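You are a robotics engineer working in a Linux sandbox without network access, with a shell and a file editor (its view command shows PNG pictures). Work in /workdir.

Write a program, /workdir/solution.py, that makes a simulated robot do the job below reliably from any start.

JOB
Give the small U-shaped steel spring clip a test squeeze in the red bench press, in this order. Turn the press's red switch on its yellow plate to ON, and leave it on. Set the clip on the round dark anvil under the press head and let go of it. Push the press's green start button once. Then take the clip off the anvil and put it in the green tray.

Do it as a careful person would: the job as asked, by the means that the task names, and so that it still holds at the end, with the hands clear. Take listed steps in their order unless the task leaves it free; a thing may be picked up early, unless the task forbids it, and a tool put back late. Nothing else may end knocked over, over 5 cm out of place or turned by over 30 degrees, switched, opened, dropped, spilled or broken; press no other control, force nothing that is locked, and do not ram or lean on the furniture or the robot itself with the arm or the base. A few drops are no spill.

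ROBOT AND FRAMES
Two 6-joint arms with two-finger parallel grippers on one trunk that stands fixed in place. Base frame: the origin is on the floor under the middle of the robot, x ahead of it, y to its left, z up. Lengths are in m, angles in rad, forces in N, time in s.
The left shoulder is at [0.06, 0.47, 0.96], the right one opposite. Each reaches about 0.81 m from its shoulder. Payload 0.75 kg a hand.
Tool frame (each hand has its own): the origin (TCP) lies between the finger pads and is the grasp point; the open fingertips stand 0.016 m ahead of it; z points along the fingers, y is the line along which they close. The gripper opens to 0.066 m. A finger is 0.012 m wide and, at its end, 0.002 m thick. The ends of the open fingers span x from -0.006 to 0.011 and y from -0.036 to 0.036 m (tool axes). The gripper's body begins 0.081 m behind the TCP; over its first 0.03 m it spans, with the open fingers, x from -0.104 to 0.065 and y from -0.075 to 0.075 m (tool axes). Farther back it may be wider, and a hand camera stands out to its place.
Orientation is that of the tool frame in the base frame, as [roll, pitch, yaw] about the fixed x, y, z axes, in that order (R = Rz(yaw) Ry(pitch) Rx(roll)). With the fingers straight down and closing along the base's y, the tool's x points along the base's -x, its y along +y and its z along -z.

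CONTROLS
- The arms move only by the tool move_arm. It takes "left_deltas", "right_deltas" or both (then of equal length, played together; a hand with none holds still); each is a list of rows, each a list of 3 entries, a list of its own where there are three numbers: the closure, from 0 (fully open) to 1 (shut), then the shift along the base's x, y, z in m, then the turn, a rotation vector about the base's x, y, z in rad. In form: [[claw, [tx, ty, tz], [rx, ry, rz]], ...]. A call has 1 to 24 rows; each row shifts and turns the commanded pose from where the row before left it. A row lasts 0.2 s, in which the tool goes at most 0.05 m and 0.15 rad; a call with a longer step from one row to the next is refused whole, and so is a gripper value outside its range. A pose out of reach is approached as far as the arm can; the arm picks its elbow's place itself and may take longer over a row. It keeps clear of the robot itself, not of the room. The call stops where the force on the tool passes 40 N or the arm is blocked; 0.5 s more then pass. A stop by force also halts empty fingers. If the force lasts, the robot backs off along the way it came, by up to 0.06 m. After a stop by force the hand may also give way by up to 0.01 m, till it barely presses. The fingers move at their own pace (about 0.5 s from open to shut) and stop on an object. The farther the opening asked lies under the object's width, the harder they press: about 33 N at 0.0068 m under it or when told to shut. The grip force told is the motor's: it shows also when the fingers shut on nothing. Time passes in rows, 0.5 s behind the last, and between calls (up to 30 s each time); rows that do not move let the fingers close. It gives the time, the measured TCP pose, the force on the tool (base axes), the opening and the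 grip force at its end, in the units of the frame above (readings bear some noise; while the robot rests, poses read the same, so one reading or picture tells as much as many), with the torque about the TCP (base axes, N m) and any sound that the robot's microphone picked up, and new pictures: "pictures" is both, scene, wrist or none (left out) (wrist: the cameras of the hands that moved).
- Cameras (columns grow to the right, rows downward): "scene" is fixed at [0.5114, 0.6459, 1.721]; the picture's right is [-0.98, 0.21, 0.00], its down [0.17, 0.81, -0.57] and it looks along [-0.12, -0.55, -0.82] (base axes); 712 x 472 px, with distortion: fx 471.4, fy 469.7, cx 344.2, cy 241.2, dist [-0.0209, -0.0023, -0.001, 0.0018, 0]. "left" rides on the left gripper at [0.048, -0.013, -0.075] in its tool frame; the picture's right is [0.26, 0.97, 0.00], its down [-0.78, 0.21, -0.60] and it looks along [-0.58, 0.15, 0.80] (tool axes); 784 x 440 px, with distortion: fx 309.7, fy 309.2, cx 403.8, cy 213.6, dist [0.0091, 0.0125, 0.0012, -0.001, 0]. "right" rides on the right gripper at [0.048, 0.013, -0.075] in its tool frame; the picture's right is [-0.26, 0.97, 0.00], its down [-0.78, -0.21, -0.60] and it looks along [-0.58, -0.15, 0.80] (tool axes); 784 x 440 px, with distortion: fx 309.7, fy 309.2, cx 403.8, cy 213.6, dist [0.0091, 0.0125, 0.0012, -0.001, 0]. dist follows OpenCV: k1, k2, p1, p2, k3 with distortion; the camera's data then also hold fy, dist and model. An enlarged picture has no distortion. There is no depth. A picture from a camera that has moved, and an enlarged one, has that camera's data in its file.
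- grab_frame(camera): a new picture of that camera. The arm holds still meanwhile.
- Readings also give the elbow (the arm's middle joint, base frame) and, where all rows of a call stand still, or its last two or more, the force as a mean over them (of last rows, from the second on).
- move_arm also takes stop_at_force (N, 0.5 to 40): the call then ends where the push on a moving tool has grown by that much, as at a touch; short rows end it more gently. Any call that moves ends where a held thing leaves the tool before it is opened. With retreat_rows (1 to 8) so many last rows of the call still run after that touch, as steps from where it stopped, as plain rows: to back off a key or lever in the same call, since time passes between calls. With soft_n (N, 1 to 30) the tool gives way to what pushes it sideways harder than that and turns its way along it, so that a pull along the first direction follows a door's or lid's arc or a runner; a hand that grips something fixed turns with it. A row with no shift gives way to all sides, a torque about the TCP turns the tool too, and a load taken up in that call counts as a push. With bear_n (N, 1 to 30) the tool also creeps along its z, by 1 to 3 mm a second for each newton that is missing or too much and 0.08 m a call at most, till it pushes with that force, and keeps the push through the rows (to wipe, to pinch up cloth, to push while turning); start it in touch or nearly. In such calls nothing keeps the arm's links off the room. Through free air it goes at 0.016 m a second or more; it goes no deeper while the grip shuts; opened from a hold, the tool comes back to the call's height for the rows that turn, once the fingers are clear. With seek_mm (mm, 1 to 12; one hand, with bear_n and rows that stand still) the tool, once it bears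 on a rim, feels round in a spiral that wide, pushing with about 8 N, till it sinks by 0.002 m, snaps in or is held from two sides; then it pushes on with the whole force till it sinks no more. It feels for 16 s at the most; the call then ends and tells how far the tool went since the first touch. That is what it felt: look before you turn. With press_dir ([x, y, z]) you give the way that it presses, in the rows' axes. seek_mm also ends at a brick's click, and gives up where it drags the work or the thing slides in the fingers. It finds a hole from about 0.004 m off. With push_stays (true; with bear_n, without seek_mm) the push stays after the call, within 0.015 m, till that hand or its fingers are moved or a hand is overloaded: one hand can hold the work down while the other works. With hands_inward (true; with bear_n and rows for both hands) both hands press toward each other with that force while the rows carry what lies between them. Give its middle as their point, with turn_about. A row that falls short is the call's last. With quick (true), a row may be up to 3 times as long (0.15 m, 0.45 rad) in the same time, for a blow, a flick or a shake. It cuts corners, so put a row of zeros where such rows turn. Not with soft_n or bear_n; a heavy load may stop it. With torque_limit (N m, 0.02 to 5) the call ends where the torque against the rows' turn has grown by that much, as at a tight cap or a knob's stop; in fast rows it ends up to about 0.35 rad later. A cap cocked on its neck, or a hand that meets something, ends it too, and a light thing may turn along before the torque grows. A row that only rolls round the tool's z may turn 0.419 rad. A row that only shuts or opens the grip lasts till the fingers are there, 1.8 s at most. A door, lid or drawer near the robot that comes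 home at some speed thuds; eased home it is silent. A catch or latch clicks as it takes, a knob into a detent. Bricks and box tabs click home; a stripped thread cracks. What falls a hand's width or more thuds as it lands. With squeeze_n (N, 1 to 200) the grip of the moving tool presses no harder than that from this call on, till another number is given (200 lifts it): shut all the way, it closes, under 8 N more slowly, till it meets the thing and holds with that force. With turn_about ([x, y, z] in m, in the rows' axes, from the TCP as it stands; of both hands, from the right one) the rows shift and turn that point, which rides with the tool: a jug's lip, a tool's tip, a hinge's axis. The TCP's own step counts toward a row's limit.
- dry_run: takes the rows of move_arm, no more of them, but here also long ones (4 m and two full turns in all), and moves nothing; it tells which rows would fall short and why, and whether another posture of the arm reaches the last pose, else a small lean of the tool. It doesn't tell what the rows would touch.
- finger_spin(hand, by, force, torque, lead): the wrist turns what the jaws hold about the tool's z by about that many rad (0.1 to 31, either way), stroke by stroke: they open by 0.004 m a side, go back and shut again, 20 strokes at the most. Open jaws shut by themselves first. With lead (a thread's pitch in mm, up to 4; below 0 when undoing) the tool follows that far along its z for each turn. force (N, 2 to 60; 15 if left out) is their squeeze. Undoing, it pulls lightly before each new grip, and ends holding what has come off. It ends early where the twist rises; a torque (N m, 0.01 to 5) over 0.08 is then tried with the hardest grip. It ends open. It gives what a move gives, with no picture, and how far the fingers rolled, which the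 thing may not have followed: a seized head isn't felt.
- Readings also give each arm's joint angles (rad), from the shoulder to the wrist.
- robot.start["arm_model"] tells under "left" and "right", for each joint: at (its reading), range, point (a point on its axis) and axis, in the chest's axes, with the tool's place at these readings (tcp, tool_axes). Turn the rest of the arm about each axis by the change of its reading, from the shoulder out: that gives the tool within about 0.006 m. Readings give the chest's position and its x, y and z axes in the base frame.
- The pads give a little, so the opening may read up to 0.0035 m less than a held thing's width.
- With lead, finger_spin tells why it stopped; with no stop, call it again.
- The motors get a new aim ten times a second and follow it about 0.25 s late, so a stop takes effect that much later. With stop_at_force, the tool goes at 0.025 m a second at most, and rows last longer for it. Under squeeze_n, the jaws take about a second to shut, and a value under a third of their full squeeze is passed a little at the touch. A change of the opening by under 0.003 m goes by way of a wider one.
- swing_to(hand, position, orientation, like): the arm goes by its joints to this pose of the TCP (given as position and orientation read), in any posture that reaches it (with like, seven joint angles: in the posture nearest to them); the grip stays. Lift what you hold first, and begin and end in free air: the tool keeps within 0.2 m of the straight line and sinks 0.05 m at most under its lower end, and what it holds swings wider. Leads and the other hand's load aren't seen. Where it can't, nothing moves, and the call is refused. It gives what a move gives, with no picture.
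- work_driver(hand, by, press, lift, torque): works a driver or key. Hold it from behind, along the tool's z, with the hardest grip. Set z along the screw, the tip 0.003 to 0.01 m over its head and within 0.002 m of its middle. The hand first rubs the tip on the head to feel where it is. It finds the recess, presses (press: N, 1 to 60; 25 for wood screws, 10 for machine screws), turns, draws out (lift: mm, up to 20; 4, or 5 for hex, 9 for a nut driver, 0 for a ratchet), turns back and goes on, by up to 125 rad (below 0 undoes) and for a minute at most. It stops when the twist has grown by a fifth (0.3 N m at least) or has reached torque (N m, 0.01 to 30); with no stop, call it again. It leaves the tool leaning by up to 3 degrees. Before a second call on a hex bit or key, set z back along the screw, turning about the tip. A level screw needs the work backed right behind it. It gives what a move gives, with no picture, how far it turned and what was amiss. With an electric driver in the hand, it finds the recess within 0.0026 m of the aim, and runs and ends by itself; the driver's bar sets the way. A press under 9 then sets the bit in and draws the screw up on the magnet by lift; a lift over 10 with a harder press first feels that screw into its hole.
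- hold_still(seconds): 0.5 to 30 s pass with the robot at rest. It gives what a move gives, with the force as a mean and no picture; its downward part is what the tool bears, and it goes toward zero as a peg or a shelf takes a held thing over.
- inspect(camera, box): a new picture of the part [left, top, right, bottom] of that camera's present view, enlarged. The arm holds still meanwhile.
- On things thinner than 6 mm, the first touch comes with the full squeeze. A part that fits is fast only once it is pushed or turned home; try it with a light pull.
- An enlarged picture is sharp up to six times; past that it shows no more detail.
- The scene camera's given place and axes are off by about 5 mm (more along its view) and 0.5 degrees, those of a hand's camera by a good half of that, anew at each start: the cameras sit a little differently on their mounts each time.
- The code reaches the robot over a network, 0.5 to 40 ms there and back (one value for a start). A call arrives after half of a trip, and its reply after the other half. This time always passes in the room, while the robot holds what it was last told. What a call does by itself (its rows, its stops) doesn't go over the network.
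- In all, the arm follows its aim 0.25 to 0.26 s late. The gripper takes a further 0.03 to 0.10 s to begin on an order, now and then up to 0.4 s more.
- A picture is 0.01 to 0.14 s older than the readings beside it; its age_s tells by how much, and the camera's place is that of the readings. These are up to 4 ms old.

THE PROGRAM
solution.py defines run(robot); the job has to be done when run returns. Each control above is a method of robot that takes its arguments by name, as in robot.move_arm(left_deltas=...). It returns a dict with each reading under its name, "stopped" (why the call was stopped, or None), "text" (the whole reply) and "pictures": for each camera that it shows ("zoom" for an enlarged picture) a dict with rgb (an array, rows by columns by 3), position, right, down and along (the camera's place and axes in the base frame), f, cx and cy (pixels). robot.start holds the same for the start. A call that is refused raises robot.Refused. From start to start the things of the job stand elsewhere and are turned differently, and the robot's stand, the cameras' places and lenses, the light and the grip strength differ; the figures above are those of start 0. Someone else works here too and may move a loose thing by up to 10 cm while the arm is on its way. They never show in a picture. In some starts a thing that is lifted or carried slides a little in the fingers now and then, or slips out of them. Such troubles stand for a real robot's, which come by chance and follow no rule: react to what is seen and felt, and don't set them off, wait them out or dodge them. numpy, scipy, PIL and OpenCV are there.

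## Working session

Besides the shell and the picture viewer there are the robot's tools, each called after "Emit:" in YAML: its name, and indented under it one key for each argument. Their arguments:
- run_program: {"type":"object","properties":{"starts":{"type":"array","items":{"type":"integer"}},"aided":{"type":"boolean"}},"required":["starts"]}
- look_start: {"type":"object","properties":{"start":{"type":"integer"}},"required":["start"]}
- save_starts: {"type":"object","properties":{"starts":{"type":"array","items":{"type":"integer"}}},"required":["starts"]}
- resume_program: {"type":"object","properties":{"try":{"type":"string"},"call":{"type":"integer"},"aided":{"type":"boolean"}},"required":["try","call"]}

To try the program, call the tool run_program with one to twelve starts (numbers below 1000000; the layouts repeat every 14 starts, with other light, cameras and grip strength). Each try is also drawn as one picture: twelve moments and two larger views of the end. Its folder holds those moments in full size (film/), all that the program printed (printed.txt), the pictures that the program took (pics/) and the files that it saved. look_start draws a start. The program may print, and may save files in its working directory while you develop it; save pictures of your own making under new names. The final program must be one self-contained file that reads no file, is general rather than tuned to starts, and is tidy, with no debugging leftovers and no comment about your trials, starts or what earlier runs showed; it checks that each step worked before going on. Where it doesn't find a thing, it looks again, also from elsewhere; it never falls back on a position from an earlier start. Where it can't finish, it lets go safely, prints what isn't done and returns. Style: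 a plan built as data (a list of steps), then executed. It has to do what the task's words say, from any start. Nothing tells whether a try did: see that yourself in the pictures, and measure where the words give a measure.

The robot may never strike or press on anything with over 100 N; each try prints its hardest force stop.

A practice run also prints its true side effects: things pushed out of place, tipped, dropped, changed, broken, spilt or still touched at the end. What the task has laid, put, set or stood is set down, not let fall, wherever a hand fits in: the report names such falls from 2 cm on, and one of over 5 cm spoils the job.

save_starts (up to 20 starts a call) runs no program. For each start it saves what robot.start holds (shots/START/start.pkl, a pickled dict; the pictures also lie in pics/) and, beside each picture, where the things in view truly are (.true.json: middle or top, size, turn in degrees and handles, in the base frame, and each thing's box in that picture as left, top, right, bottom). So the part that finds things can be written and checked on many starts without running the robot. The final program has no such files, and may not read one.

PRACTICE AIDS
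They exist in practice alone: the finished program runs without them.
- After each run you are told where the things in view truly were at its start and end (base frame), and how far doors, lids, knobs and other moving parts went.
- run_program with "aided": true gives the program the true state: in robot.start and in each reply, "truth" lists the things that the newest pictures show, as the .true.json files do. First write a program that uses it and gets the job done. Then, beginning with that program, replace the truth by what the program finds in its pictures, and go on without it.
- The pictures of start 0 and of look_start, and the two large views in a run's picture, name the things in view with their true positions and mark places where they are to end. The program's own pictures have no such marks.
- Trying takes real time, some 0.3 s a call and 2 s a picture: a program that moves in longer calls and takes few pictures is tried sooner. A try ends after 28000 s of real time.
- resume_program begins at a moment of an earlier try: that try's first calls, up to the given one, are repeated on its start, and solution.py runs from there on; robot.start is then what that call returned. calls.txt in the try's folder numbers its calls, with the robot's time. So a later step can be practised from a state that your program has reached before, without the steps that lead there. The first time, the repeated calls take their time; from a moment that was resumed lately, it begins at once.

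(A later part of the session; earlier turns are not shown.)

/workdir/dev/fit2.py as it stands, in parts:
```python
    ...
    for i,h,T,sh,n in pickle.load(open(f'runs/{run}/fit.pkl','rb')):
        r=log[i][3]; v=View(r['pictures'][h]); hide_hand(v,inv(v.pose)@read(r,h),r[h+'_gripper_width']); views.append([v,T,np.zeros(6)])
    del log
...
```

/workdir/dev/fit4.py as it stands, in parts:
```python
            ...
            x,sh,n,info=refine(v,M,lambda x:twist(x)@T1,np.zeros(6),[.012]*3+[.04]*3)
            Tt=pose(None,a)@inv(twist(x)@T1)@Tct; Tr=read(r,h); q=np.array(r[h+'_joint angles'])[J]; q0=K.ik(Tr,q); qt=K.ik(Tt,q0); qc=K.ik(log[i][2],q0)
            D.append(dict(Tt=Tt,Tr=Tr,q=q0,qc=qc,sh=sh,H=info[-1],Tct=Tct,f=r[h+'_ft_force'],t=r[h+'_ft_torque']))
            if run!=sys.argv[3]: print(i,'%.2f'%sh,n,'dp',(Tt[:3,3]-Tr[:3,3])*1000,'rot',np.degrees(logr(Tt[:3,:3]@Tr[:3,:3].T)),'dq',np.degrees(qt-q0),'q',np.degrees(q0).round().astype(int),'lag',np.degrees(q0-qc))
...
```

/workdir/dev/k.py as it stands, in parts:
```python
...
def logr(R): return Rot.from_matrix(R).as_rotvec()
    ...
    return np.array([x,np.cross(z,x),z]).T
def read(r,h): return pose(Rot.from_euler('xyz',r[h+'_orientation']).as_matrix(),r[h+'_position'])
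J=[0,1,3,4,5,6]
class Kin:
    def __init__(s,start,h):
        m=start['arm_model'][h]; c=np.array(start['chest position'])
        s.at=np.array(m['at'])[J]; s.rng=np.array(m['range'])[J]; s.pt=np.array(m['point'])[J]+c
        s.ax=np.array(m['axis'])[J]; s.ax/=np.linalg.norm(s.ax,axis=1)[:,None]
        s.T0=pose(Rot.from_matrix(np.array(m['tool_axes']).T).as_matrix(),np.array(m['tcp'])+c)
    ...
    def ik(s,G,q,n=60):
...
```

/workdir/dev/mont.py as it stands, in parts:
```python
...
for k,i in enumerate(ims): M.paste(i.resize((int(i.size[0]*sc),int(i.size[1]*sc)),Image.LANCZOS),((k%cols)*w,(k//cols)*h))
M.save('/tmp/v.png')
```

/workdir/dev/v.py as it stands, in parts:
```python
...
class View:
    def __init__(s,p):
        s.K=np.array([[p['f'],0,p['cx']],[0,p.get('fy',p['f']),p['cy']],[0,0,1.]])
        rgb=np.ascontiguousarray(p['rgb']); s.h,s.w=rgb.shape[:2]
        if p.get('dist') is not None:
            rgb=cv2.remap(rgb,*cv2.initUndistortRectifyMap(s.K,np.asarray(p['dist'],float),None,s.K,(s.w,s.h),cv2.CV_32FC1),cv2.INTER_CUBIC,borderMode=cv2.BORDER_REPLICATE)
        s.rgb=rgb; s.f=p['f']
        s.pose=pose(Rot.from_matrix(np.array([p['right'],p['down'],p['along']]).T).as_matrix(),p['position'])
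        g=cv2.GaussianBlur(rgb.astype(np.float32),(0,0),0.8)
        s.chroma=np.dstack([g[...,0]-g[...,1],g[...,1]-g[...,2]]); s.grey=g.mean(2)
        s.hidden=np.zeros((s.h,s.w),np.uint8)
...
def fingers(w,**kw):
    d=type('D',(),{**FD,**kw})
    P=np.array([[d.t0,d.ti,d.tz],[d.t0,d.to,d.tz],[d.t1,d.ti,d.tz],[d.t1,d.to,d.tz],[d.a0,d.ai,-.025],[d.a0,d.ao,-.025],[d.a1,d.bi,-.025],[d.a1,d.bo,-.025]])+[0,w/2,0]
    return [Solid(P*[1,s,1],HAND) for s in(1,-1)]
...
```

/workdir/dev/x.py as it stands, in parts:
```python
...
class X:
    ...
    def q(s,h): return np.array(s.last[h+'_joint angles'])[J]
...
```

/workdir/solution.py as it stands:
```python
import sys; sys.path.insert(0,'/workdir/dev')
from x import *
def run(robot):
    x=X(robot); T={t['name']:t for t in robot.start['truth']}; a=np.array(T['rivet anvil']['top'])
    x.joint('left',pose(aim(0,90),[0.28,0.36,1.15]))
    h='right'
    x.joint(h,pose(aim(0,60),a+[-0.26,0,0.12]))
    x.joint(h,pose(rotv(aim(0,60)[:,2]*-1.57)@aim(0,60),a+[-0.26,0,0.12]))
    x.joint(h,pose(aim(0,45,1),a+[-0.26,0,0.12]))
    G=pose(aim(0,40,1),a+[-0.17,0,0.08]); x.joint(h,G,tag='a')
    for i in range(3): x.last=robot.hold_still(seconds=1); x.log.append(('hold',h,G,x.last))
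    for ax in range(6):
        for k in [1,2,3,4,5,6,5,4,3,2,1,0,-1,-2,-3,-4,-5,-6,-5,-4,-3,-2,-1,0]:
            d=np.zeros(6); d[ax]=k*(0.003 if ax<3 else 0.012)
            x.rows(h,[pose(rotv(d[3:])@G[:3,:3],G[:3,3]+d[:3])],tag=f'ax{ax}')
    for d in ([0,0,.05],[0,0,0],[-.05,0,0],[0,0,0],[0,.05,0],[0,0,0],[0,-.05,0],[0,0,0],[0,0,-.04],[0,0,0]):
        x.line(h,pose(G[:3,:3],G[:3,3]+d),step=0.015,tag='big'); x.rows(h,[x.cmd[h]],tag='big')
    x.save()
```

Emit:
run_program:
  starts: [3]
  aided: true

```text
start 3: the program ran to its end; ended at 143 s after 172 calls; force stops 0; side effects: none; picture: runs/006_start3/film.png
truly, at the start (base frame, m): rivet press power switch middle [0.397, -0.005, 0.9], turned to 0.0 degrees (shut 0.0, open 90.0); u-shaped spacer middle [0.521, 0.214, 0.881], turned -163.0 degrees; rivet anvil top [0.51, -0.07, 0.96], turned -90.0 degrees; rivet press start button middle [0.403, -0.075, 0.893], slid to -0.0 (shut 0.0, open 0.004); kit tray top [0.725, 0.442, 0.864], turned -122.0 degrees; rivet snap middle [0.51, -0.07, 1.101], slid to 0.0 (shut 0.0, open 0.054)
truly, at the end (base frame, m): rivet press power switch middle [0.397, -0.005, 0.9], turned to 0.0 degrees (shut 0.0, open 90.0); u-shaped spacer middle [0.521, 0.214, 0.881], turned -163.0 degrees; rivet anvil top [0.51, -0.07, 0.96], turned -90.0 degrees; rivet press start button middle [0.403, -0.075, 0.893], slid to -0.0 (shut 0.0, open 0.004); kit tray top [0.725, 0.442, 0.864], turned -122.0 degrees; rivet snap middle [0.51, -0.07, 1.101], slid to 0.0 (shut 0.0, open 0.054); hinge leaves drawer middle [0.488, 0.0, 0.701], slid to 0.0 (shut 0.0, open 0.368)
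truly, parts that move: rivet press power switch turns from 0 (shut) to 90 (open) degrees: 0 at the start, 0 to 0 on the way, 0 at the end; rivet press start button slides from 0 (shut) to 4 (open) mm: -0 at the start, -0 to -0 on the way, -0 at the end; rivet snap slides from 0 (shut) to 54 (open) mm: 0 at the start, 0 to 0 on the way, 0 at the end; hinge leaves drawer slides from 0 (shut) to 368 (open) mm: 0 at the start, 0 to 0 on the way, 0 at the end
```

```bash
cd /workdir; cat > /tmp/t.py <<'E'
import sys; sys.path.insert(0,'dev')
from k import *
import cv2
np.set_printoptions(precision=1,suppress=True,linewidth=170)
log=pickle.load(open('runs/006_start3/log.pkl','rb')); K=Kin(log[0][3],'right'); h='right'
rows=[]
for tag,hh,cmd,r in log[5:]:
    Tr=read(r,h); q=np.array(r[h+'_joint angles'])[J]; qc=K.ik(cmd,q)
    rows.append(np.r_[np.degrees(qc),np.degrees(q),(Tr[:3,3]-cmd[:3,3])*1000,r[h+'_ft_force']])
    if tag in('a','hold','big'): print(tag,cmd[:3,3]*1000,(Tr[:3,3]-cmd[:3,3])*1000,np.degrees(logr(Tr[:3,:3]@cmd[:3,:3].T)),np.degrees(q-qc),r[h+'_ft_force'])
R=np.array(rows); im=np.full((900,1400,3),255,np.uint8)
for j in range(6):
    m=R[:,j].mean(); y0=75+150*j
    for col,c in((j,(0,0,255)),(6+j,(255,0,0))):
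        cv2.polylines(im,[np.c_[np.arange(len(R))*8+10,y0-(R[:,col]-m)*10].astype(np.int32)],False,c,1,cv2.LINE_AA)
    cv2.putText(im,f'q{j+1} (10px/deg) red=cmd',(5,y0-55),0,0.5,(0,0,0))
cv2.imwrite('/tmp/v.png',im)
E
python3 /tmp/t.py
```

```text
a [ 340.  -70. 1040.] [-2.2 -3.9  8.7] [-0.9  1.3 -1.1] [-0.1 -0.3 -1.9  2.   2.8 -2.4] [-0.4, 0.9, 6.4]
hold [ 340.  -70. 1040.] [-1.7 -3.9  6.5] [-0.9  1.2 -1. ] [-0.1 -0.3 -1.6  1.8  2.4 -2.2] [-0.8, 3.0, 6.3]
hold [ 340.  -70. 1040.] [-1.6 -4.   6. ] [-1.   1.2 -1. ] [-0.1 -0.2 -1.5  1.8  2.3 -2.2] [-1.0, 0.8, 4.3]
hold [ 340.  -70. 1040.] [-1.6 -4.   5.7] [-1.   1.2 -0.9] [-0.2 -0.2 -1.5  1.8  2.3 -2.2] [-1.4, 0.4, 4.1]
big [ 340.  -70. 1090.] [ -0.9   3.1 -15.4] [-3.3  1.6 -0.6] [ 0.1  2.6 -1.6  1.1  2.2 -1.6] [-0.2, 1.5, -8.1]
big [ 340.  -70. 1090.] [ -1.    3.  -14.4] [-3.2  1.6 -0.6] [ 0.1  2.6 -1.7  1.1  2.2 -1.6] [-0.4, 2.0, -7.9]
big [ 340.  -70. 1040.] [-2.  -0.5 -1.5] [-1.9  1.4 -0.9] [ 0.1  1.  -1.9  1.7  2.6 -2.1] [2.4, 10.9, 3.6]
big [ 340.  -70. 1040.] [-2.  -0.6 -1.8] [-1.9  1.4 -0.9] [ 0.1  1.  -1.9  1.7  2.6 -2.1] [2.5, 10.0, 3.5]
big [ 290.  -70. 1040.] [ 0.5  1.5 -8.2] [-2.7  1.4 -0.7] [-0.3  2.1 -2.   1.6  2.  -2.2] [5.3, 17.1, -0.6]
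big [ 290.  -70. 1040.] [ 0.2  1.3 -8.2] [-2.7  1.5 -0.7] [-0.2  1.9 -1.9  1.6  2.  -2.2] [4.4, 17.2, -1.5]
big [ 340.  -70. 1040.] [-4.1 -5.1  4.1] [-1.4  1.2 -1.1] [ 0.2 -0.2 -1.1  1.6  2.8 -1.7] [-6.4, -13.6, -2.2]
big [ 340.  -70. 1040.] [-3.6 -4.9  4.6] [-1.4  1.1 -1. ] [ 0.2 -0.2 -1.2  1.6  2.7 -1.9] [-5.3, -13.4, -2.3]
big [ 340.  -20. 1040.] [-1.4 -3.9  3.7] [-1.2  1.  -1. ] [-0.   0.1 -1.4  1.2  2.3 -1.7] [-3.8, -17.8, -4.1]
big [ 340.  -20. 1040.] [-1.3 -3.5  3.8] [-1.2  1.  -1. ] [-0.   0.2 -1.5  1.2  2.5 -1.7] [-4.0, -17.1, -4.7]
big [ 340.  -70. 1040.] [ -1.7   1.5 -10.9] [-3.1  1.7 -0.9] [ 0.1  2.3 -2.1  1.7  2.7 -2.2] [4.4, 18.4, 0.9]
big [ 340.  -70. 1040.] [ -1.8   1.1 -11.1] [-3.1  1.7 -0.9] [ 0.1  2.3 -2.   1.7  2.6 -2.2] [4.8, 18.1, 1.0]
big [ 340. -120. 1040.] [-1.7  1.5 -7.3] [-2.7  1.6 -0.9] [ 0.2  2.  -2.   1.8  2.6 -2.2] [5.0, 16.7, 0.7]
big [ 340. -120. 1040.] [-1.8  0.8 -7.5] [-2.8  1.8 -0.9] [ 0.2  1.9 -1.8  1.8  2.6 -2.1] [5.6, 17.2, 1.1]
big [ 340.  -70. 1040.] [-1.5 -5.8  3.6] [-1.1  1.  -0.9] [-0.1 -0.4 -0.7  1.4  2.  -1.6] [-3.0, -15.0, -4.1]
big [ 340.  -70. 1040.] [-2.3 -5.2  3.8] [-1.1  1.  -0.9] [ 0.  -0.3 -0.8  1.4  2.1 -1.6] [-3.5, -14.5, -3.5]
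big [ 340.  -70. 1000.] [-1.8 -2.6  8.9] [-0.8  1.  -1.1] [ 0.  -0.3 -1.9  2.1  2.7 -2.4] [0.1, 1.5, 6.4]
big [ 340.  -70. 1000.] [-1.8 -2.7  8.5] [-0.8  1.  -1.1] [ 0.  -0.3 -1.8  2.1  2.6 -2.4] [-0.7, 0.5, 6.7]
big [ 340.  -70. 1040.] [ -1.   -0.8 -11.8] [-2.9  1.5 -0.7] [ 0.   1.9 -1.1  1.4  2.  -1.7] [0.3, -2.1, -8.1]
big [ 340.  -70. 1040.] [ -1.2  -0.7 -11.4] [-2.9  1.5 -0.8] [ 0.   1.8 -1.2  1.4  2.1 -1.7] [0.8, -2.2, -7.9]
```

View /tmp/v.png

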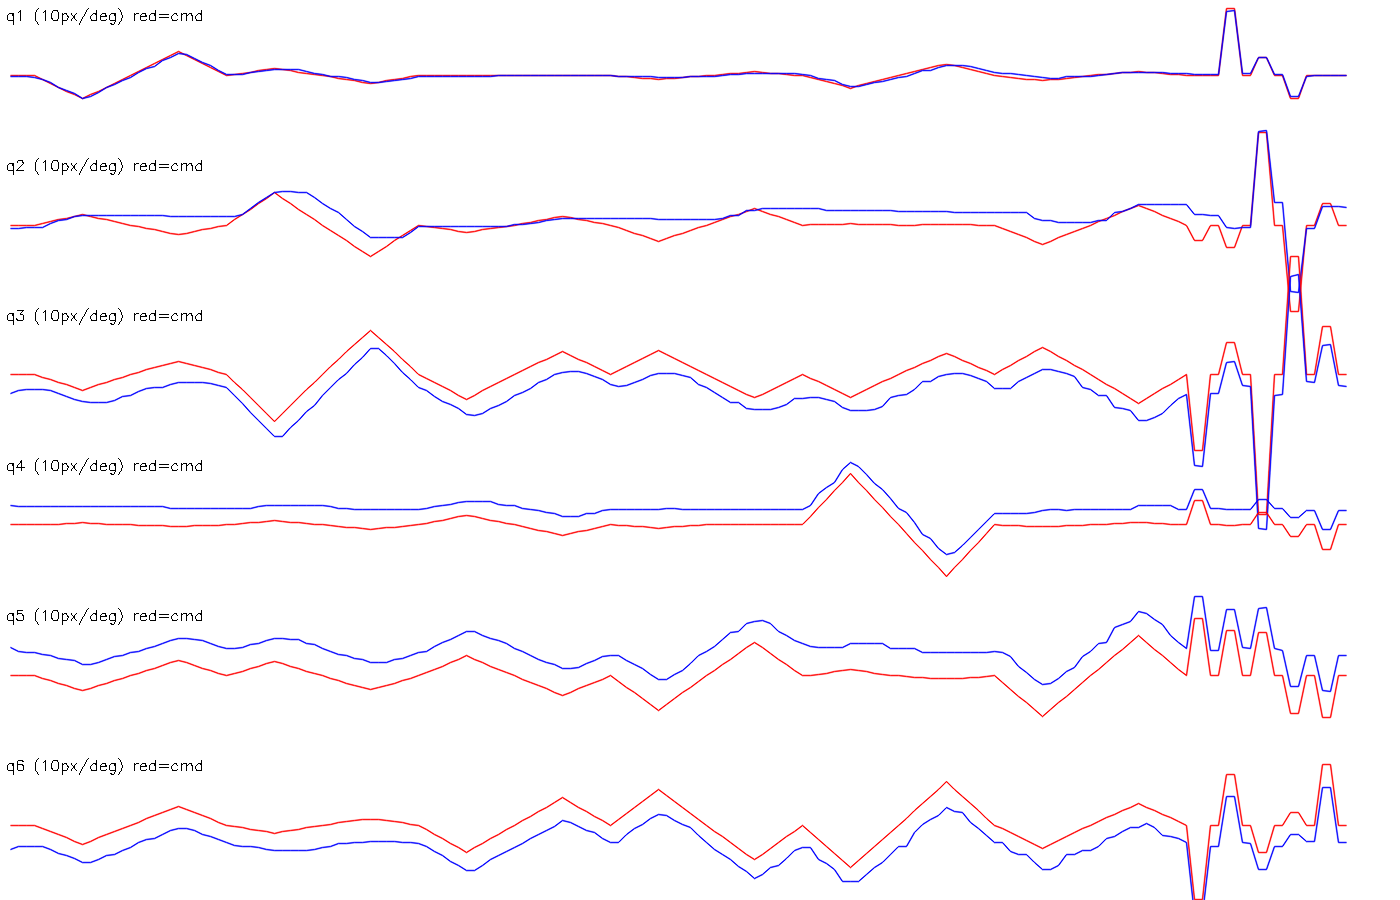

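```bash
cd /workdir; mkdir -p parts; cat > parts/1_shapes.py <<'E'
"""Test-squeeze a U-shaped spring clip in a bench press, then put it in the tray.

The press, the tray and the clip are found by fitting their shapes to camera pictures.
The same fits tell how far each arm's true joint angles lie from their readings.
Grips and paths are chosen against a model of the cell, and each step is checked.
"""
import itertools
from collections import namedtuple

import cv2
import numpy as np
from numpy.linalg import inv, norm
from scipy.spatial import ConvexHull
from scipy.spatial.transform import Rotation


class Trouble(Exception):
    """An attempt did not work; it may be made again."""


class GiveUp(Exception):
    """A step cannot be finished."""


# ---------------------------------------------------------------- poses and solids

X, Y, Z = range(3)
deg = np.radians


def pose(rotation=np.eye(3), position=(0, 0, 0)):
    """Homogeneous transform; both arguments may be stacks."""
    rotation, position = np.asarray(rotation), np.asarray(position)
    out = np.zeros(np.broadcast_shapes(rotation.shape[:-2], position.shape[:-1]) + (4, 4))
    out[..., :3, :3], out[..., :3, 3], out[..., 3, 3] = rotation, position, 1
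    return out


def shift(x=0.0, y=0.0, z=0.0):
    return pose(position=np.stack(np.broadcast_arrays(x, y, z), -1))


def turn(axis, angle):
    i, j = (axis + 1) % 3, (axis + 2) % 3
    out = np.tile(np.eye(4), np.shape(angle) + (1, 1))
    out[..., i, i] = out[..., j, j] = np.cos(angle)
    out[..., j, i], out[..., i, j] = np.sin(angle), -np.sin(angle)
    return out


def twist(v):
    """Transform from a shift and a rotation vector."""
    return pose(cv2.Rodrigues(np.asarray(v[3:6], float))[0], v[:3])


def difference(a, b):
    """Shift and rotation vector, in base axes, that lead from pose a to pose b."""
    rotation = b[..., :3, :3] @ np.swapaxes(a[..., :3, :3], -1, -2)
    return b[..., :3, 3] - a[..., :3, 3], Rotation.from_matrix(rotation).as_rotvec()


def pointing(heading, dip, roll=0.0):
    """Tool orientation with the fingers on a heading, dipped below the level."""
    return turn(Z, heading) @ turn(Y, np.pi / 2 + np.asarray(dip)) @ turn(Z, roll)


def apply(transform, points):
    return np.asarray(points) @ np.swapaxes(transform[..., :3, :3], -1, -2) + transform[..., None, :3, 3]


def unit(v):
    return v / (norm(v, axis=-1, keepdims=True) + 1e-12)


def grid(*axes):
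    """All combinations of the values given, as one flat array for each axis."""
    return [a.ravel() for a in np.meshgrid(*axes, indexing="ij")]


def box(low, high, bevel=0.0):
    middle, half = np.add(low, high) / 2, np.abs(np.subtract(high, low)) / 2
    signs = np.array(list(itertools.product((-1, 1), repeat=3)))
    if not bevel:
        return middle + signs * half
    return np.vstack([middle + signs * (half - bevel * (1 - e)) for e in np.eye(3)])


def lathe(origin, axis, *rings, sides=24):
    """Points of a round body, from (height, radius) rings about an axis."""
    a = np.arange(sides) * 2 * np.pi / sides
    return origin + np.vstack([np.roll(np.c_[np.full(sides, h), r * np.cos(a), r * np.sin(a)], axis, 1)
                               for h, r in rings])


def prism(corners, y0, y1):
    return np.array([(x, y, z) for x, z in corners for y in (y0, y1)])


def beads(edges, gap):
    """Points along line segments, and the number of the segment that each lies on."""
    counts = np.ceil(norm(edges[:, 1] - edges[:, 0], axis=1) / gap).astype(int)
    index = np.repeat(np.arange(len(edges)), counts)
    t = np.concatenate([(np.arange(n) + 0.5) / max(n, 1) for n in counts])[:, None]
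    return edges[index, 0] * (1 - t) + edges[index, 1] * t, index


GREY, RED, YELLOW, GREEN, UNSURE = range(5)
CHROMA = np.array([(0, 0), (1, 0.05), (0.3, 1.2), (-0.9, 0.6), (0, 0)])     # red - green, green - blue


class Solid:
    """A convex body of one colour."""

    def __init__(self, points, colour=GREY):
        self.points, self.colour = np.asarray(points, float), colour
        hull = ConvexHull(self.points)
        eq = hull.equations
        self.planes = eq[np.unique(eq.round(6) + 0.0, axis=0, return_index=True)[1]]
        creases = np.array([(i, j, *(set(hull.simplices[i]) & set(hull.simplices[j])))
                            for i, others in enumerate(hull.neighbors) for j in others
                            if i < j and eq[i, :3] @ eq[j, :3] < 0.9999])
        self.faces, self.edges = eq[creases[:, :2]], self.points[creases[:, 2:]]
        self.low, self.high = self.points.min(0), self.points.max(0)

    def distance(self, points):
        """Signed distance to the bounding box."""
        d = np.abs(points - np.float32((self.low + self.high) / 2)) - np.float32((self.high - self.low) / 2)
        x, y, z = d[..., 0], d[..., 1], d[..., 2]
        outside = np.sqrt(np.maximum(x, 0) ** 2 + np.maximum(y, 0) ** 2 + np.maximum(z, 0) ** 2)
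        return outside + np.minimum(np.maximum(np.maximum(x, y), z), 0)


def first_hit(solids, eye, rays):
    """For each ray: how many ray lengths away it first meets a solid, and which (-1: none)."""
    depth, index = np.full(len(rays), np.inf), np.full(len(rays), -1)
    for i, solid in enumerate(solids):
        slope = rays @ solid.planes[:, :3].T + 1e-15
        t = -(solid.planes[:, :3] @ eye + solid.planes[:, 3]) / slope
        enter, leave = np.where(slope < 0, t, 0).max(1), np.where(slope > 0, t, np.inf).min(1)
        hit = (enter < leave) & (enter < depth)
        depth[hit], index[hit] = enter[hit], i
    return depth, index


# ---------------------------------------------------------------- shapes of the things

# The press's frame lies on the middle of the anvil's top, with x from its front to its column.
BENCH, DECK, ANVIL_RADIUS = -0.1, -0.02, 0.04
SWITCH = np.array([-0.132, 0.065, -0.06])       # middle of the bar's front
SWITCH_ON = deg(45)                             # the bar's angle from upright, clockwise
BUTTON = np.array([-0.112, -0.005, -0.067])     # middle of its face
COUNTER = np.array([-0.104, -0.07, -0.058])
PRESS_BODY = Solid(box((-0.1005, -0.11, BENCH), (0.26, 0.11, -0.0195), 0.0085), RED)
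PRESS_FRAME = [
    PRESS_BODY,
    Solid(box((-0.079, -0.132, BENCH), (0.261, 0.132, -0.097)), RED),                       # foot
    Solid(box((0.13, -0.04, DECK), (0.251, 0.04, 0.231), 0.01), RED),                       # column
    Solid(box((-0.04, -0.04, 0.14), (0.14, 0.04, 0.231), 0.01), RED),                       # head
    Solid(lathe(0, Z, (0.231, 0.055), (0.37, 0.055))),                                      # cylinder
    Solid(lathe(0, Z, (DECK, 0.0397), (-0.001, 0.0397), (0, 0.0387), sides=40)),            # anvil
    Solid(box((-0.1014, 0.0253, -0.099), (-0.0995, 0.1047, -0.021)), YELLOW),               # plate
    Solid(lathe(BUTTON, X, (0.008, 0.0125), (0.012, 0.0125), sides=16)),                    # bezel
    Solid(box(COUNTER - (0, 0.031, 0.0145), COUNTER + (0.004, 0.031, 0.0145)))]
RAM = Solid(lathe(0, Z, (0.0558, 0.005), (0.0688, 0.011), (0.14, 0.011), sides=16))
KNOB = Solid(lathe(SWITCH, X, (0.0235, 0.018), (0.0306, 0.018)), RED)
BAR = Solid(lathe(SWITCH, X, (0, 0.0185), (0.0235, 0.0185)), UNSURE)                        # all it sweeps
CAP = Solid(lathe(BUTTON, X, (0, 0.0096), (0.001, 0.0106), (0.008, 0.0106), sides=16), GREEN)
PRESS = PRESS_FRAME + [RAM, KNOB, BAR, CAP]

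# The tray's frame lies under the middle of its floor.
TRAY_HALF, TRAY_WALL, TRAY_FLOOR = np.array([0.15, 0.1, 0.07]), 0.008, 0.004
TRAY = [Solid(box(TRAY_HALF * (-1, -1, 0), TRAY_HALF), GREEN)]
TRAY_WALLS = [Solid(box(TRAY_HALF * (s, s, 0), (s * TRAY_HALF[0] - s * dx, s * TRAY_HALF[1] - s * dy, TRAY_HALF[2])))
              for s in (1, -1) for dx, dy in ((TRAY_WALL, 2 * TRAY_HALF[1]), (2 * TRAY_HALF[0], TRAY_WALL))]

# The clip's frame lies in its middle, with y from leg to leg and z toward its open end.
CLIP_HALF, SHEET = np.array([0.009, 0.022, 0.021]), 0.002
CLIP_BOX = Solid(box(-CLIP_HALF, CLIP_HALF), UNSURE)
CLIP_SHEETS = np.array([(-CLIP_HALF, CLIP_HALF * (1, 1, -1) + (0, 0, SHEET)),
                        (-CLIP_HALF, CLIP_HALF * (1, -1, 1) + (0, SHEET, 0)),
                        (CLIP_HALF * (-1, 1, -1) - (0, SHEET, 0), CLIP_HALF)])
UPRIGHT, FLAT, ON_LEG, INVERTED = range(4)
RESTS = np.array([shift(z=CLIP_HALF[Z]), shift(z=CLIP_HALF[X]) @ turn(Y, deg(90)),
                  shift(z=CLIP_HALF[Y]) @ turn(X, deg(90)), shift(z=CLIP_HALF[Z]) @ turn(X, deg(180))])


def clip_edges():
    a, b, c = CLIP_HALF
    side = [(b - SHEET, SHEET - c), (b - SHEET, c), (b, c), (b, -c)]
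    profile = side + [(-y, z) for y, z in side[::-1]]
    rims = [((x, *p), (x, *q)) for x in (a, -a) for p, q in zip(profile, np.roll(profile, 1, 0))]
    return np.array(rims + [((a, *p), (-a, *p)) for p in profile])


CLIP_EDGES = clip_edges()

# The hand, in its tool frame. A finger is given as it lies when the grip is shut.
OPEN = 0.066
FINGERTIP = np.array([0.003, 0, 0.0167])
FINGER_END = np.vstack([prism([(-0.002, 0.0167), (0.008, 0.0167)], 0, 0.0018),
                        prism([(-0.0165, -0.025)], 0.004, 0.016), prism([(0.0165, -0.025)], 0.004, 0.02)])
FINGER = np.vstack([FINGER_END[:4], box((-0.027, 0.005, -0.04), (0.03, 0.025, -0.053)),
                    box((-0.018, 0.01, -0.08), (0.018, 0.03, -0.081))])
HAND_PARTS = [box((-0.022, -0.076, -0.081), (0.022, 0.076, -0.108)),
              prism([(0.04, -0.08), (0.055, -0.07), (0.065, -0.083), (0.049, -0.093)], -0.024, 0.024),
              prism([(-0.106, -0.099), (-0.116, -0.122), (-0.073, -0.14), (-0.059, -0.118)], -0.025, 0.025),
              box((-0.07, -0.015, -0.113), (0.035, 0.015, -0.14))]


def skin(parts):
    """Points on the corners and along the edges of convex parts."""
    return np.vstack([np.vstack([p, beads(Solid(p).edges, 0.014)[0]]) for p in parts])


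HAND_SKIN, FINGER_SKIN, CLIP_SKIN = skin(HAND_PARTS), skin([FINGER]), skin([CLIP_BOX.points])


def both_fingers(finger, opening):
    return [(finger + (0, opening / 2, 0)) * (1, side, 1) for side in (1, -1)]


E
cat > parts/2_arm.py <<'E'
# ---------------------------------------------------------------- the arms

JOINTS = [0, 1, 3, 4, 5, 6]                     # the third of the seven is fixed
PLAY = deg([0.2, 1.1, 0.55, 0.4, 0.4, 0.4])     # how far friction lets a joint trail its command
ROW_SHIFT, ROW_TURN, MAX_ROWS = 0.048, 0.14, 24
FAST, STEADY, SLOW = 0.04, 0.02, 0.008          # metres a row


class Arm:
    """Kinematics of one arm, and moves that make up for its joints' friction.

    Joint angles are the true ones: the readings plus the errors in the belief."""

    def __init__(self, robot, side, belief):
        self.robot, self.side, self.belief = robot, side, belief
        model = robot.start["arm_model"][side]
        points = np.add(model["point"], robot.start["chest position"])
        self.shoulder, self.sense = points[1], np.sign(model["axis"][0][2])
        upper = points[3] - points[1]
        self.upper, self.fore = norm(upper), norm(points[5] - points[3])
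        self.hand = norm(np.subtract(model["tcp"], model["point"][5]))
        yaw = self.sense * model["at"][0]
        self.lean = np.arctan2(upper @ (np.cos(yaw), np.sin(yaw), 0), upper[2]) - model["at"][1]
        self.low, self.high = np.array(model["range"])[JOINTS].T
        self.note(robot.start)
        self.command = self.reading                 # the joint angles last asked for
        self.droop = np.zeros(6)                    # where a joint would rest, seen from its command
        self.closure = 0.0
        self.held = None                            # pose of the clip in the tool frame

    def note(self, reply):
        side = self.side
        rotation = Rotation.from_euler("xyz", reply[side + "_orientation"]).as_matrix()
        self.reading = self.solve(pose(rotation, reply[side + "_position"]))
        told = np.array(reply[side + "_joint angles"])[JOINTS]
        if not np.abs(self.reading - told).max() < 0.02:
            self.reading = told
        self.opening = reply[side + "_gripper_width"]

    @property
    def joints(self):
        return self.reading + self.belief[self.side]

    @property
    def tool(self):
        return self.forward(self.joints)

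    def links(self, q):
        """Elbow and wrist points."""
        yaw = self.sense * q[..., 0]

        def link(pitch):
            return np.stack([np.sin(pitch) * np.cos(yaw), np.sin(pitch) * np.sin(yaw), np.cos(pitch)], -1)
        elbow = self.shoulder + self.upper * link(q[..., 1] + self.lean)
        return elbow, elbow + self.fore * link(q[..., 1] + q[..., 2])

    def forward(self, q):
        s = self.sense
        return (pose(position=self.links(q)[1]) @ turn(Z, s * q[..., 0]) @ turn(Y, q[..., 1] + q[..., 2])
                @ turn(Z, s * q[..., 3]) @ turn(Y, q[..., 4]) @ turn(Z, s * q[..., 5]) @ shift(z=self.hand))

    def solve(self, tool):
        """Joint angles with the elbow up and the wrist bent forward; NaN where out of reach."""
        wrist = tool[..., :3, 3] - self.hand * tool[..., :3, 2] - self.shoulder
        yaw, span = np.arctan2(wrist[..., 1], wrist[..., 0]), norm(wrist, axis=-1)
        with np.errstate(invalid="ignore"):
            bend = np.arccos((span ** 2 - self.upper ** 2 - self.fore ** 2) / (2 * self.upper * self.fore))
        pitch = np.arccos(wrist[..., 2] / span) - np.arctan2(self.fore * np.sin(bend),
                                                             self.upper + self.fore * np.cos(bend))
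        rest = turn(Y, -pitch - bend) @ turn(Z, -yaw) @ tool
        return np.stack([self.sense * yaw, pitch - self.lean, bend + self.lean,
                         self.sense * np.arctan2(rest[..., 1, 2], rest[..., 0, 2]),
                         np.arccos(np.clip(rest[..., 2, 2], -1, 1)),
                         self.sense * np.arctan2(rest[..., 2, 1], -rest[..., 2, 0])], -1)

    def strain(self, q):
        """Cost of a posture: it grows near joint limits, a straight elbow and a straight wrist."""
        room = np.stack([np.minimum(q - self.low, self.high - q).min(-1) - 0.13,
                         q[..., 2] - self.lean - 0.28, q[..., 4] - 0.22, 1.75 - np.abs(q[..., 0])], -1)
        cost = (np.maximum(1 - room / (0.3, 0.5, 0.35, 0.1), 0) ** 2).sum(-1)
        return np.where((room > 0).all(-1), cost, np.inf)

    def line(self, goal, start=None):
        """Postures that take the tool straight to a pose."""
        start = self.tool if start is None else start
        move, spin = difference(start, goal)
        t = np.linspace(0, 1, int(max(norm(move) / 0.01, norm(spin) / 0.05)) + 2)[1:, None]
        rotations = Rotation.from_rotvec(t * spin).as_matrix() @ start[:3, :3]
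        return self.solve(pose(rotations, start[:3, 3] + t * move))

    def paced(self, path, pace):
        """A path of postures cut into rows, easing in and out."""
        path = np.vstack([np.linspace(a, b, 12, endpoint=False) for a, b in zip(path, path[1:])] + [path[-1]])
        tools = self.forward(path)
        move, spin = difference(tools[:-1], tools[1:])
        effort = np.maximum(norm(move, axis=1), np.abs(np.diff(path, axis=0)).max(1) * 0.25) / pace
        rows = np.r_[0, np.cumsum(np.maximum(effort, norm(spin, axis=1) * 0.3 / pace) + 1e-9)]
        t = np.linspace(0, 1, int(rows[-1] * 1.2) + 2)[1:]
        t = t - 0.1 * np.sin(2 * np.pi * t) / np.pi
        return np.stack([np.interp(t * rows[-1], rows, column) for column in path.T], -1)

    def follow(self, path, pace, touching=False):
        """Go through postures. Each joint is led by its play; its droop is learnt in free air."""
        path = np.atleast_2d(path)
        if not np.isfinite(path).all():
            raise Trouble("a pose is out of reach")
        aims = self.paced(np.vstack([self.joints, path]), pace) - self.belief[self.side]
        lead = np.clip((self.command + self.droop - self.reading) / PLAY, -1, 1)
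        commands = []
        for aim, step in zip(aims, np.diff(aims, axis=0, prepend=[self.reading])):
            lead = np.clip(lead + step / (0.12 * PLAY), -1, 1)
            commands.append(aim - self.droop + lead * PLAY)
        self.send(commands)
        if not touching:
            lag = self.reading - self.command
            self.droop = np.where(np.abs(lead) > 0.99, lag + lead * PLAY, np.clip(self.droop, lag - PLAY, lag + PLAY))
            self.droop = np.clip(self.droop, -0.12, 0.12)
        if norm(difference(self.tool, self.forward(path[-1]))[0]) > 0.05:
            raise Trouble("the arm did not get there")

    def send(self, commands):
        rows, last = [], self.command
        for command in commands:
            move, spin = difference(self.forward(last), self.forward(command))
            count = int(max(norm(move) / ROW_SHIFT, norm(spin) / ROW_TURN)) + 1
            rows += [[self.closure, (move / count).tolist(), (spin / count).tolist()]] * count
            last = command
        self.command = last
        for chunk in np.array_split(np.arange(len(rows)), -(-len(rows) // MAX_ROWS)):
            reply = self.robot.move_arm(**{self.side + "_deltas": [rows[i] for i in chunk]})
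            self.note(reply)
            if reply["stopped"]:
                self.command, self.droop = self.reading, np.zeros(6)
                raise Trouble(f"the {self.side} arm was stopped: {reply['stopped']}")

    def settle(self, goal, tolerance=0.0015):
        """Correct what is left between the tool and a pose."""
        for _ in range(5):
            move, spin = difference(self.tool, goal)
            if norm(move) < tolerance and norm(spin) < 12 * tolerance:
                break
            self.follow(self.solve(goal), SLOW)

    def reach(self, goal, pace=SLOW, tolerance=0.0015):
        self.follow(self.line(goal), pace)
        self.settle(goal, tolerance)

    def grip(self, opening):
        self.closure = float(np.clip(1 - opening / OPEN, 0, 1))
        self.send([self.command] * 4)


E
cat > parts/3_view.py <<'E'
# ---------------------------------------------------------------- pictures and fits

class View:
    """An undistorted picture with its camera. Transforms given to it lead into the camera's frame."""

    def __init__(self, picture):
        self.focus = np.array([picture["f"], picture.get("fy", picture["f"])])
        self.centre = np.array([picture["cx"], picture["cy"]])
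        self.rgb = np.ascontiguousarray(picture["rgb"])
        self.size = np.array(self.rgb.shape[1::-1])
        if picture.get("dist") is not None:
            matrix = np.vstack([np.c_[np.diag(self.focus), self.centre], (0, 0, 1)])
            maps = cv2.initUndistortRectifyMap(matrix, np.asarray(picture["dist"], float), None, matrix,
                                               tuple(self.size.tolist()), cv2.CV_32FC1)
            self.rgb = cv2.remap(self.rgb, *maps, cv2.INTER_CUBIC, borderMode=cv2.BORDER_REPLICATE)
        axes = np.array([picture["right"], picture["down"], picture["along"]]).T
        self.told = pose(Rotation.from_matrix(axes).as_matrix(), picture["position"])
        self.smooth = cv2.GaussianBlur(self.rgb.astype(np.float32), (0, 0), 0.8)
        self.grey, self.chroma = self.smooth.mean(2), -np.diff(self.smooth, axis=2)
        warm, yellowish = np.moveaxis(self.chroma / (self.grey[..., None] + 15), 2, 0)
        self.colours = np.select([warm < -0.3, yellowish > 0.6, warm > 0.35], [GREEN, YELLOW, RED], GREY)
        self.hidden = np.zeros(self.grey.shape, np.uint8)

    def pixels(self, points):
        return points[..., :2] / np.maximum(points[..., 2:], 1e-3) * self.focus + self.centre

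    def rays(self, pixels):
        return np.concatenate([(pixels - self.centre) / self.focus, np.ones_like(pixels[..., :1])], -1)

    def at(self, image, pixels):
        """The nearest pixels' values."""
        index = np.clip(np.rint(pixels), 0, self.size - 1).astype(int)
        return image[index[..., 1], index[..., 0]]

    def sample(self, image, pixels):
        """Interpolated values on a two-dimensional array of pixels."""
        return cv2.remap(image, np.clip(pixels, -9, 9999).astype(np.float32), None, cv2.INTER_LINEAR,
                         borderMode=cv2.BORDER_REPLICATE)

    def shows(self, pixels):
        return ((pixels > 2) & (pixels < self.size - 3)).all(-1) & (self.at(self.hidden, pixels) == 0)

    def hide(self, points, margin):
        """Leave a convex body, and a margin of pixels round it, out of all fits."""
        points = points[points[:, 2] > 0.004]
        if len(points) > 2:
            hull = cv2.convexHull(np.clip(self.pixels(points), -9999, 9999).astype(np.int32))
            cv2.fillConvexPoly(self.hidden, hull, 1)
            cv2.polylines(self.hidden, [hull], True, 1, 2 * margin)

    def normals(self, transform, points, directions):
        """Pixels of points on lines, and the lines' normals in the picture."""
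        pixels = self.pixels(apply(transform, points))
        along = self.pixels(apply(transform, points + 1e-4 * directions)) - pixels
        return pixels, unit(along[..., ::-1] * (1, -1))


def strongest(view, pixels, normals, reach, response, least):
    """Where a response peaks within reach along each normal, and whether it clearly does."""
    steps = np.arange(-reach - 1, reach + 2)
    track = pixels[:, None] + steps[:, None] * normals[:, None]
    value = response(track)
    peaks = (value[:, 1:-1] >= value[:, :-2]) & (value[:, 1:-1] > value[:, 2:]) & view.shows(track[:, 1:-1])
    best = (value[:, 1:-1] * peaks * np.exp(-0.5 * (steps[1:-1] / reach) ** 2)).argmax(1)
    rows = np.arange(len(best))
    a, b, c = (value[rows, best + k] for k in range(3))
    offset = steps[best + 1] + np.clip(0.5 * (a - c) / np.minimum(a - 2 * b + c, -1e-6), -0.5, 0.5)
    return pixels + offset[:, None] * normals, peaks[rows, best] & (b > least)


def silhouette(view, solids, transform):
    """Visible points where one colour of a model borders on another, with outward normals and both colours."""
    eye = inv(transform)[:3, 3]
    front = [s.faces[..., :3] @ eye + s.faces[..., 3] > 0 for s in solids]
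    rims = [s.edges[f[:, 0] != f[:, 1]] for s, f in zip(solids, front)]
    owner, edges = np.repeat(np.arange(len(solids)), [len(r) for r in rims]), np.vstack(rims)
    points, index = beads(edges, 5 * norm(edges.mean(1) - eye, axis=1) / view.focus[0])
    seen = apply(transform, points)
    keep = (seen[:, 2] > 0.02) & view.shows(view.pixels(seen))
    points, owner, along = points[keep], owner[index[keep]], unit(edges[:, 1] - edges[:, 0])[index[keep]]
    rays = points - eye
    outward = np.sign((np.cross(along, rays) * (points - np.array([s.points.mean(0) for s in solids])[owner])).sum(1))
    along = along * outward[:, None]
    pixel = np.cross(along, rays) / norm(np.cross(along, unit(rays)), axis=1, keepdims=True) / view.focus[0]
    colours = np.array([s.colour for s in solids] + [GREY])
    deep, inner, outer, far = (first_hit(solids, eye, rays + k * pixel)[1] for k in (-2.5, -0.2, 0.3, 2.5))
    inside, outside = colours[deep], colours[far]
    keep = (inner == owner) & (inside == colours[owner]) & (outside == colours[outer]) & (inside != outside)
    keep &= (inside != UNSURE) & (outside != UNSURE)
    return points[keep], *view.normals(transform, points[keep], along[keep]), inside[keep], outside[keep]


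def colour_borders(view, solids):
    """Matcher that pairs a model's colour borders with those in the picture."""
    def match(transform, reach):
        points, pixels, normals, inside, outside = silhouette(view, solids, transform)
        if not len(points):
            return points, normals, pixels, np.zeros(0, bool)
        contrast = unit(CHROMA[inside] - CHROMA[outside])[:, None]

        def response(track):
            change = view.sample(view.chroma, track - normals[:, None]) - view.sample(view.chroma, track + normals[:, None])
            return (change * contrast).sum(2)
        return points, normals, *strongest(view, pixels, normals, reach, response, 10)
    return match


def finger_borders(view, opening):
    """Matcher for the dark ends of the fingers."""
    ends = [Solid(f, RED) for f in both_fingers(FINGER_END, opening)]

    def match(transform, reach):
        points, pixels, normals = silhouette(view, ends, transform)[:3]
        keep = points[:, 2] > FINGER_END[:, 2].min() + 1e-4
        points, pixels, normals = points[keep], pixels[keep], normals[keep]

        def response(track):
            inner = view.sample(view.grey, track - normals[:, None])
            return (view.sample(view.grey, track + normals[:, None]) - inner) * (inner < 110)
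        return points, normals, *strongest(view, pixels, normals, reach, response, 16)
    return match


def climb(score, steps, halvings):
    """Pattern search from zero for the highest score."""
    here = np.zeros(len(steps))
    best = score(here)
    for level in range(halvings + 1):
        for _ in range(12):
            start = best
            for move in np.vstack([np.diag(steps), -np.diag(steps)]) / 2 ** level:
                value = score(here + move)
                if value > best:
                    here, best = here + move, value
            if best == start:
                break
    return here, best


def overlay(view, solids, transform, moved, steps):
    """Move a model roughly onto its colours in the picture; gives the transform and the agreement."""
    rays = view.rays(np.stack(grid(*(np.arange(-60.0, n + 60, 8) for n in view.size)), -1))
    colours = np.array([s.colour for s in solids] + [GREY])
    agreement = -np.inf
    for _ in range(3):
        back = inv(transform)
        depth, index = first_hit(solids, back[:3, 3], rays @ transform[:3, :3])
        if (index >= 0).sum() < 10:
            break
        points = apply(back, rays * np.where(index >= 0, depth, np.median(depth[index >= 0]))[:, None])
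        keep = (colours[index] != UNSURE) & (np.min([s.distance(points) for s in solids], 0) < 0.12)
        points, expected = points[keep], colours[index[keep]]
        weight = (np.bincount(expected, minlength=UNSURE) + 40.0) ** -0.5 * np.isin(range(UNSURE), colours[:-1])
        weight[GREY] = 0

        def score(v):
            pixels = view.pixels(apply(moved(transform, v), points))
            seen = view.at(view.colours, pixels)
            return np.where(seen == expected, weight[seen], -0.7 * np.maximum(weight[seen], weight[expected])
                            )[view.shows(pixels)].sum() / (weight[expected].sum() + 1e-9)
        v, agreement = climb(score, np.array(steps), 4)
        transform = moved(transform, v)
    return transform, agreement


Fit = namedtuple("Fit", "mean cov share count")


class Belief:
    """A joint Gaussian over named groups of unknowns."""

    def __init__(self, **sigmas):
        ends = np.cumsum([len(s) for s in sigmas.values()])
        self.slots = {name: slice(end - len(s), end) for (name, s), end in zip(sigmas.items(), ends)}
        self.mean, self.cov = np.zeros(ends[-1]), np.diag(np.concatenate(list(sigmas.values())) ** 2)

    def __getitem__(self, name):
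        return self.mean[self.slots[name]]

    def widen(self, name, sigma):
        slot = self.slots[name]
        self.cov[slot, slot] += np.diag(np.square(sigma))

    def reset(self, name, mean, sigma):
        slot = self.slots[name]
        self.mean[slot], self.cov[slot], self.cov[:, slot] = mean, 0, 0
        self.widen(name, sigma)

    def adopt(self, fit):
        self.mean, self.cov = fit.mean, fit.cov

    def fit(self, view, place, match, reaches, guess=None):
        """The belief as it would be after fitting edges; place(belief) gives the model's transform."""
        prior, stiffness = self.mean, inv(self.cov)
        trial = object.__new__(Belief)
        trial.slots = self.slots

        def placed(mean):
            trial.mean = mean
            return place(trial)
        mean = prior.copy()
        for reach in reaches:
            transform = placed(mean)
            points, normals, targets, found = match(transform if guess is None else guess, reach)
            if found.sum() < 8:
                return Fit(prior, self.cov, 0.0, len(points))

            def misses(transform):
                return ((view.pixels(apply(transform, points)) - targets) * normals).sum(-1)
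            nudged = np.array([placed(mean + e) for e in 1e-5 * np.eye(len(mean))])
            slopes = (misses(nudged) - misses(transform)).T / 1e-5
            miss = misses(transform if guess is None else guess)
            for spread in (reach / 2, reach / 3, reach / 4, reach / 4):
                weight = found / (1 + (miss / max(spread, 0.7)) ** 2) ** 2 * min(0.3, 40 / found.sum())
                information = stiffness + slopes.T @ (weight[:, None] * slopes)
                mean = mean - np.linalg.solve(information, slopes.T @ (weight * misses(placed(mean)))
                                              + stiffness @ (mean - prior))
                miss = misses(placed(mean))
            guess = None
        return Fit(mean, inv(information), (found & (np.abs(miss) < 1.3)).mean(), len(points))


E
cat > dev/build.sh <<'E'
#!/bin/bash
# build.sh [footer]: joins the parts into solution.py; core.py is the importable copy
cd /workdir; cat parts/[0-9]*.py > dev/core.py; cp dev/core.py solution.py
if [ -n "$1" ]; then cat dev/$1 >> solution.py; fi
python3 -m py_compile solution.py
E
chmod +x dev/build.sh; dev/build.sh; cat > /tmp/t.py <<'E'
import sys,pickle; sys.path.insert(0,'dev')
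from core import *
np.set_printoptions(precision=4,suppress=True)
class R: start=pickle.load(open('shots/4/start.pkl','rb'))
b=Belief(left=[.02]*6,right=[.02]*6)
for h in('left','right'):
    a=Arm(R,h,b); print(a.reading,R.start[h+'_joint angles'],a.tool[:3,3],R.start[h+'_position'],a.upper,a.fore,a.hand,a.lean)
print(len(HAND_SKIN),len(FINGER_SKIN),len(CLIP_SKIN),pointing(0,deg(90))[:3,:3])
E
python3 /tmp/t.py
```

```text
[ 0.0021 -0.0535  1.4572 -0.0016  1.7499  0.0024] [0.002, -0.054, 0.0, 1.457, -0.002, 1.751, 0.002] [0.3968 0.4694 1.113 ] [0.3968, 0.4694, 1.113] 0.3058944425778278 0.2999633977671276 0.19971464643335504 0.19593973787367336
[ 1.0562 -0.1207  1.5196  0.002   1.7513  1.0571] [1.056, -0.12, 0.0, 1.52, 0.002, 1.752, 1.056] [ 0.2156 -0.1942  1.1166] [0.2156, -0.1942, 1.1166] 0.3058703973907903 0.2999602306973376 0.19970693528267866 0.19605830836525628
224 112 44 [[-1.  0.  0.]
 [ 0.  1.  0.]
 [-0.  0. -1.]]
```

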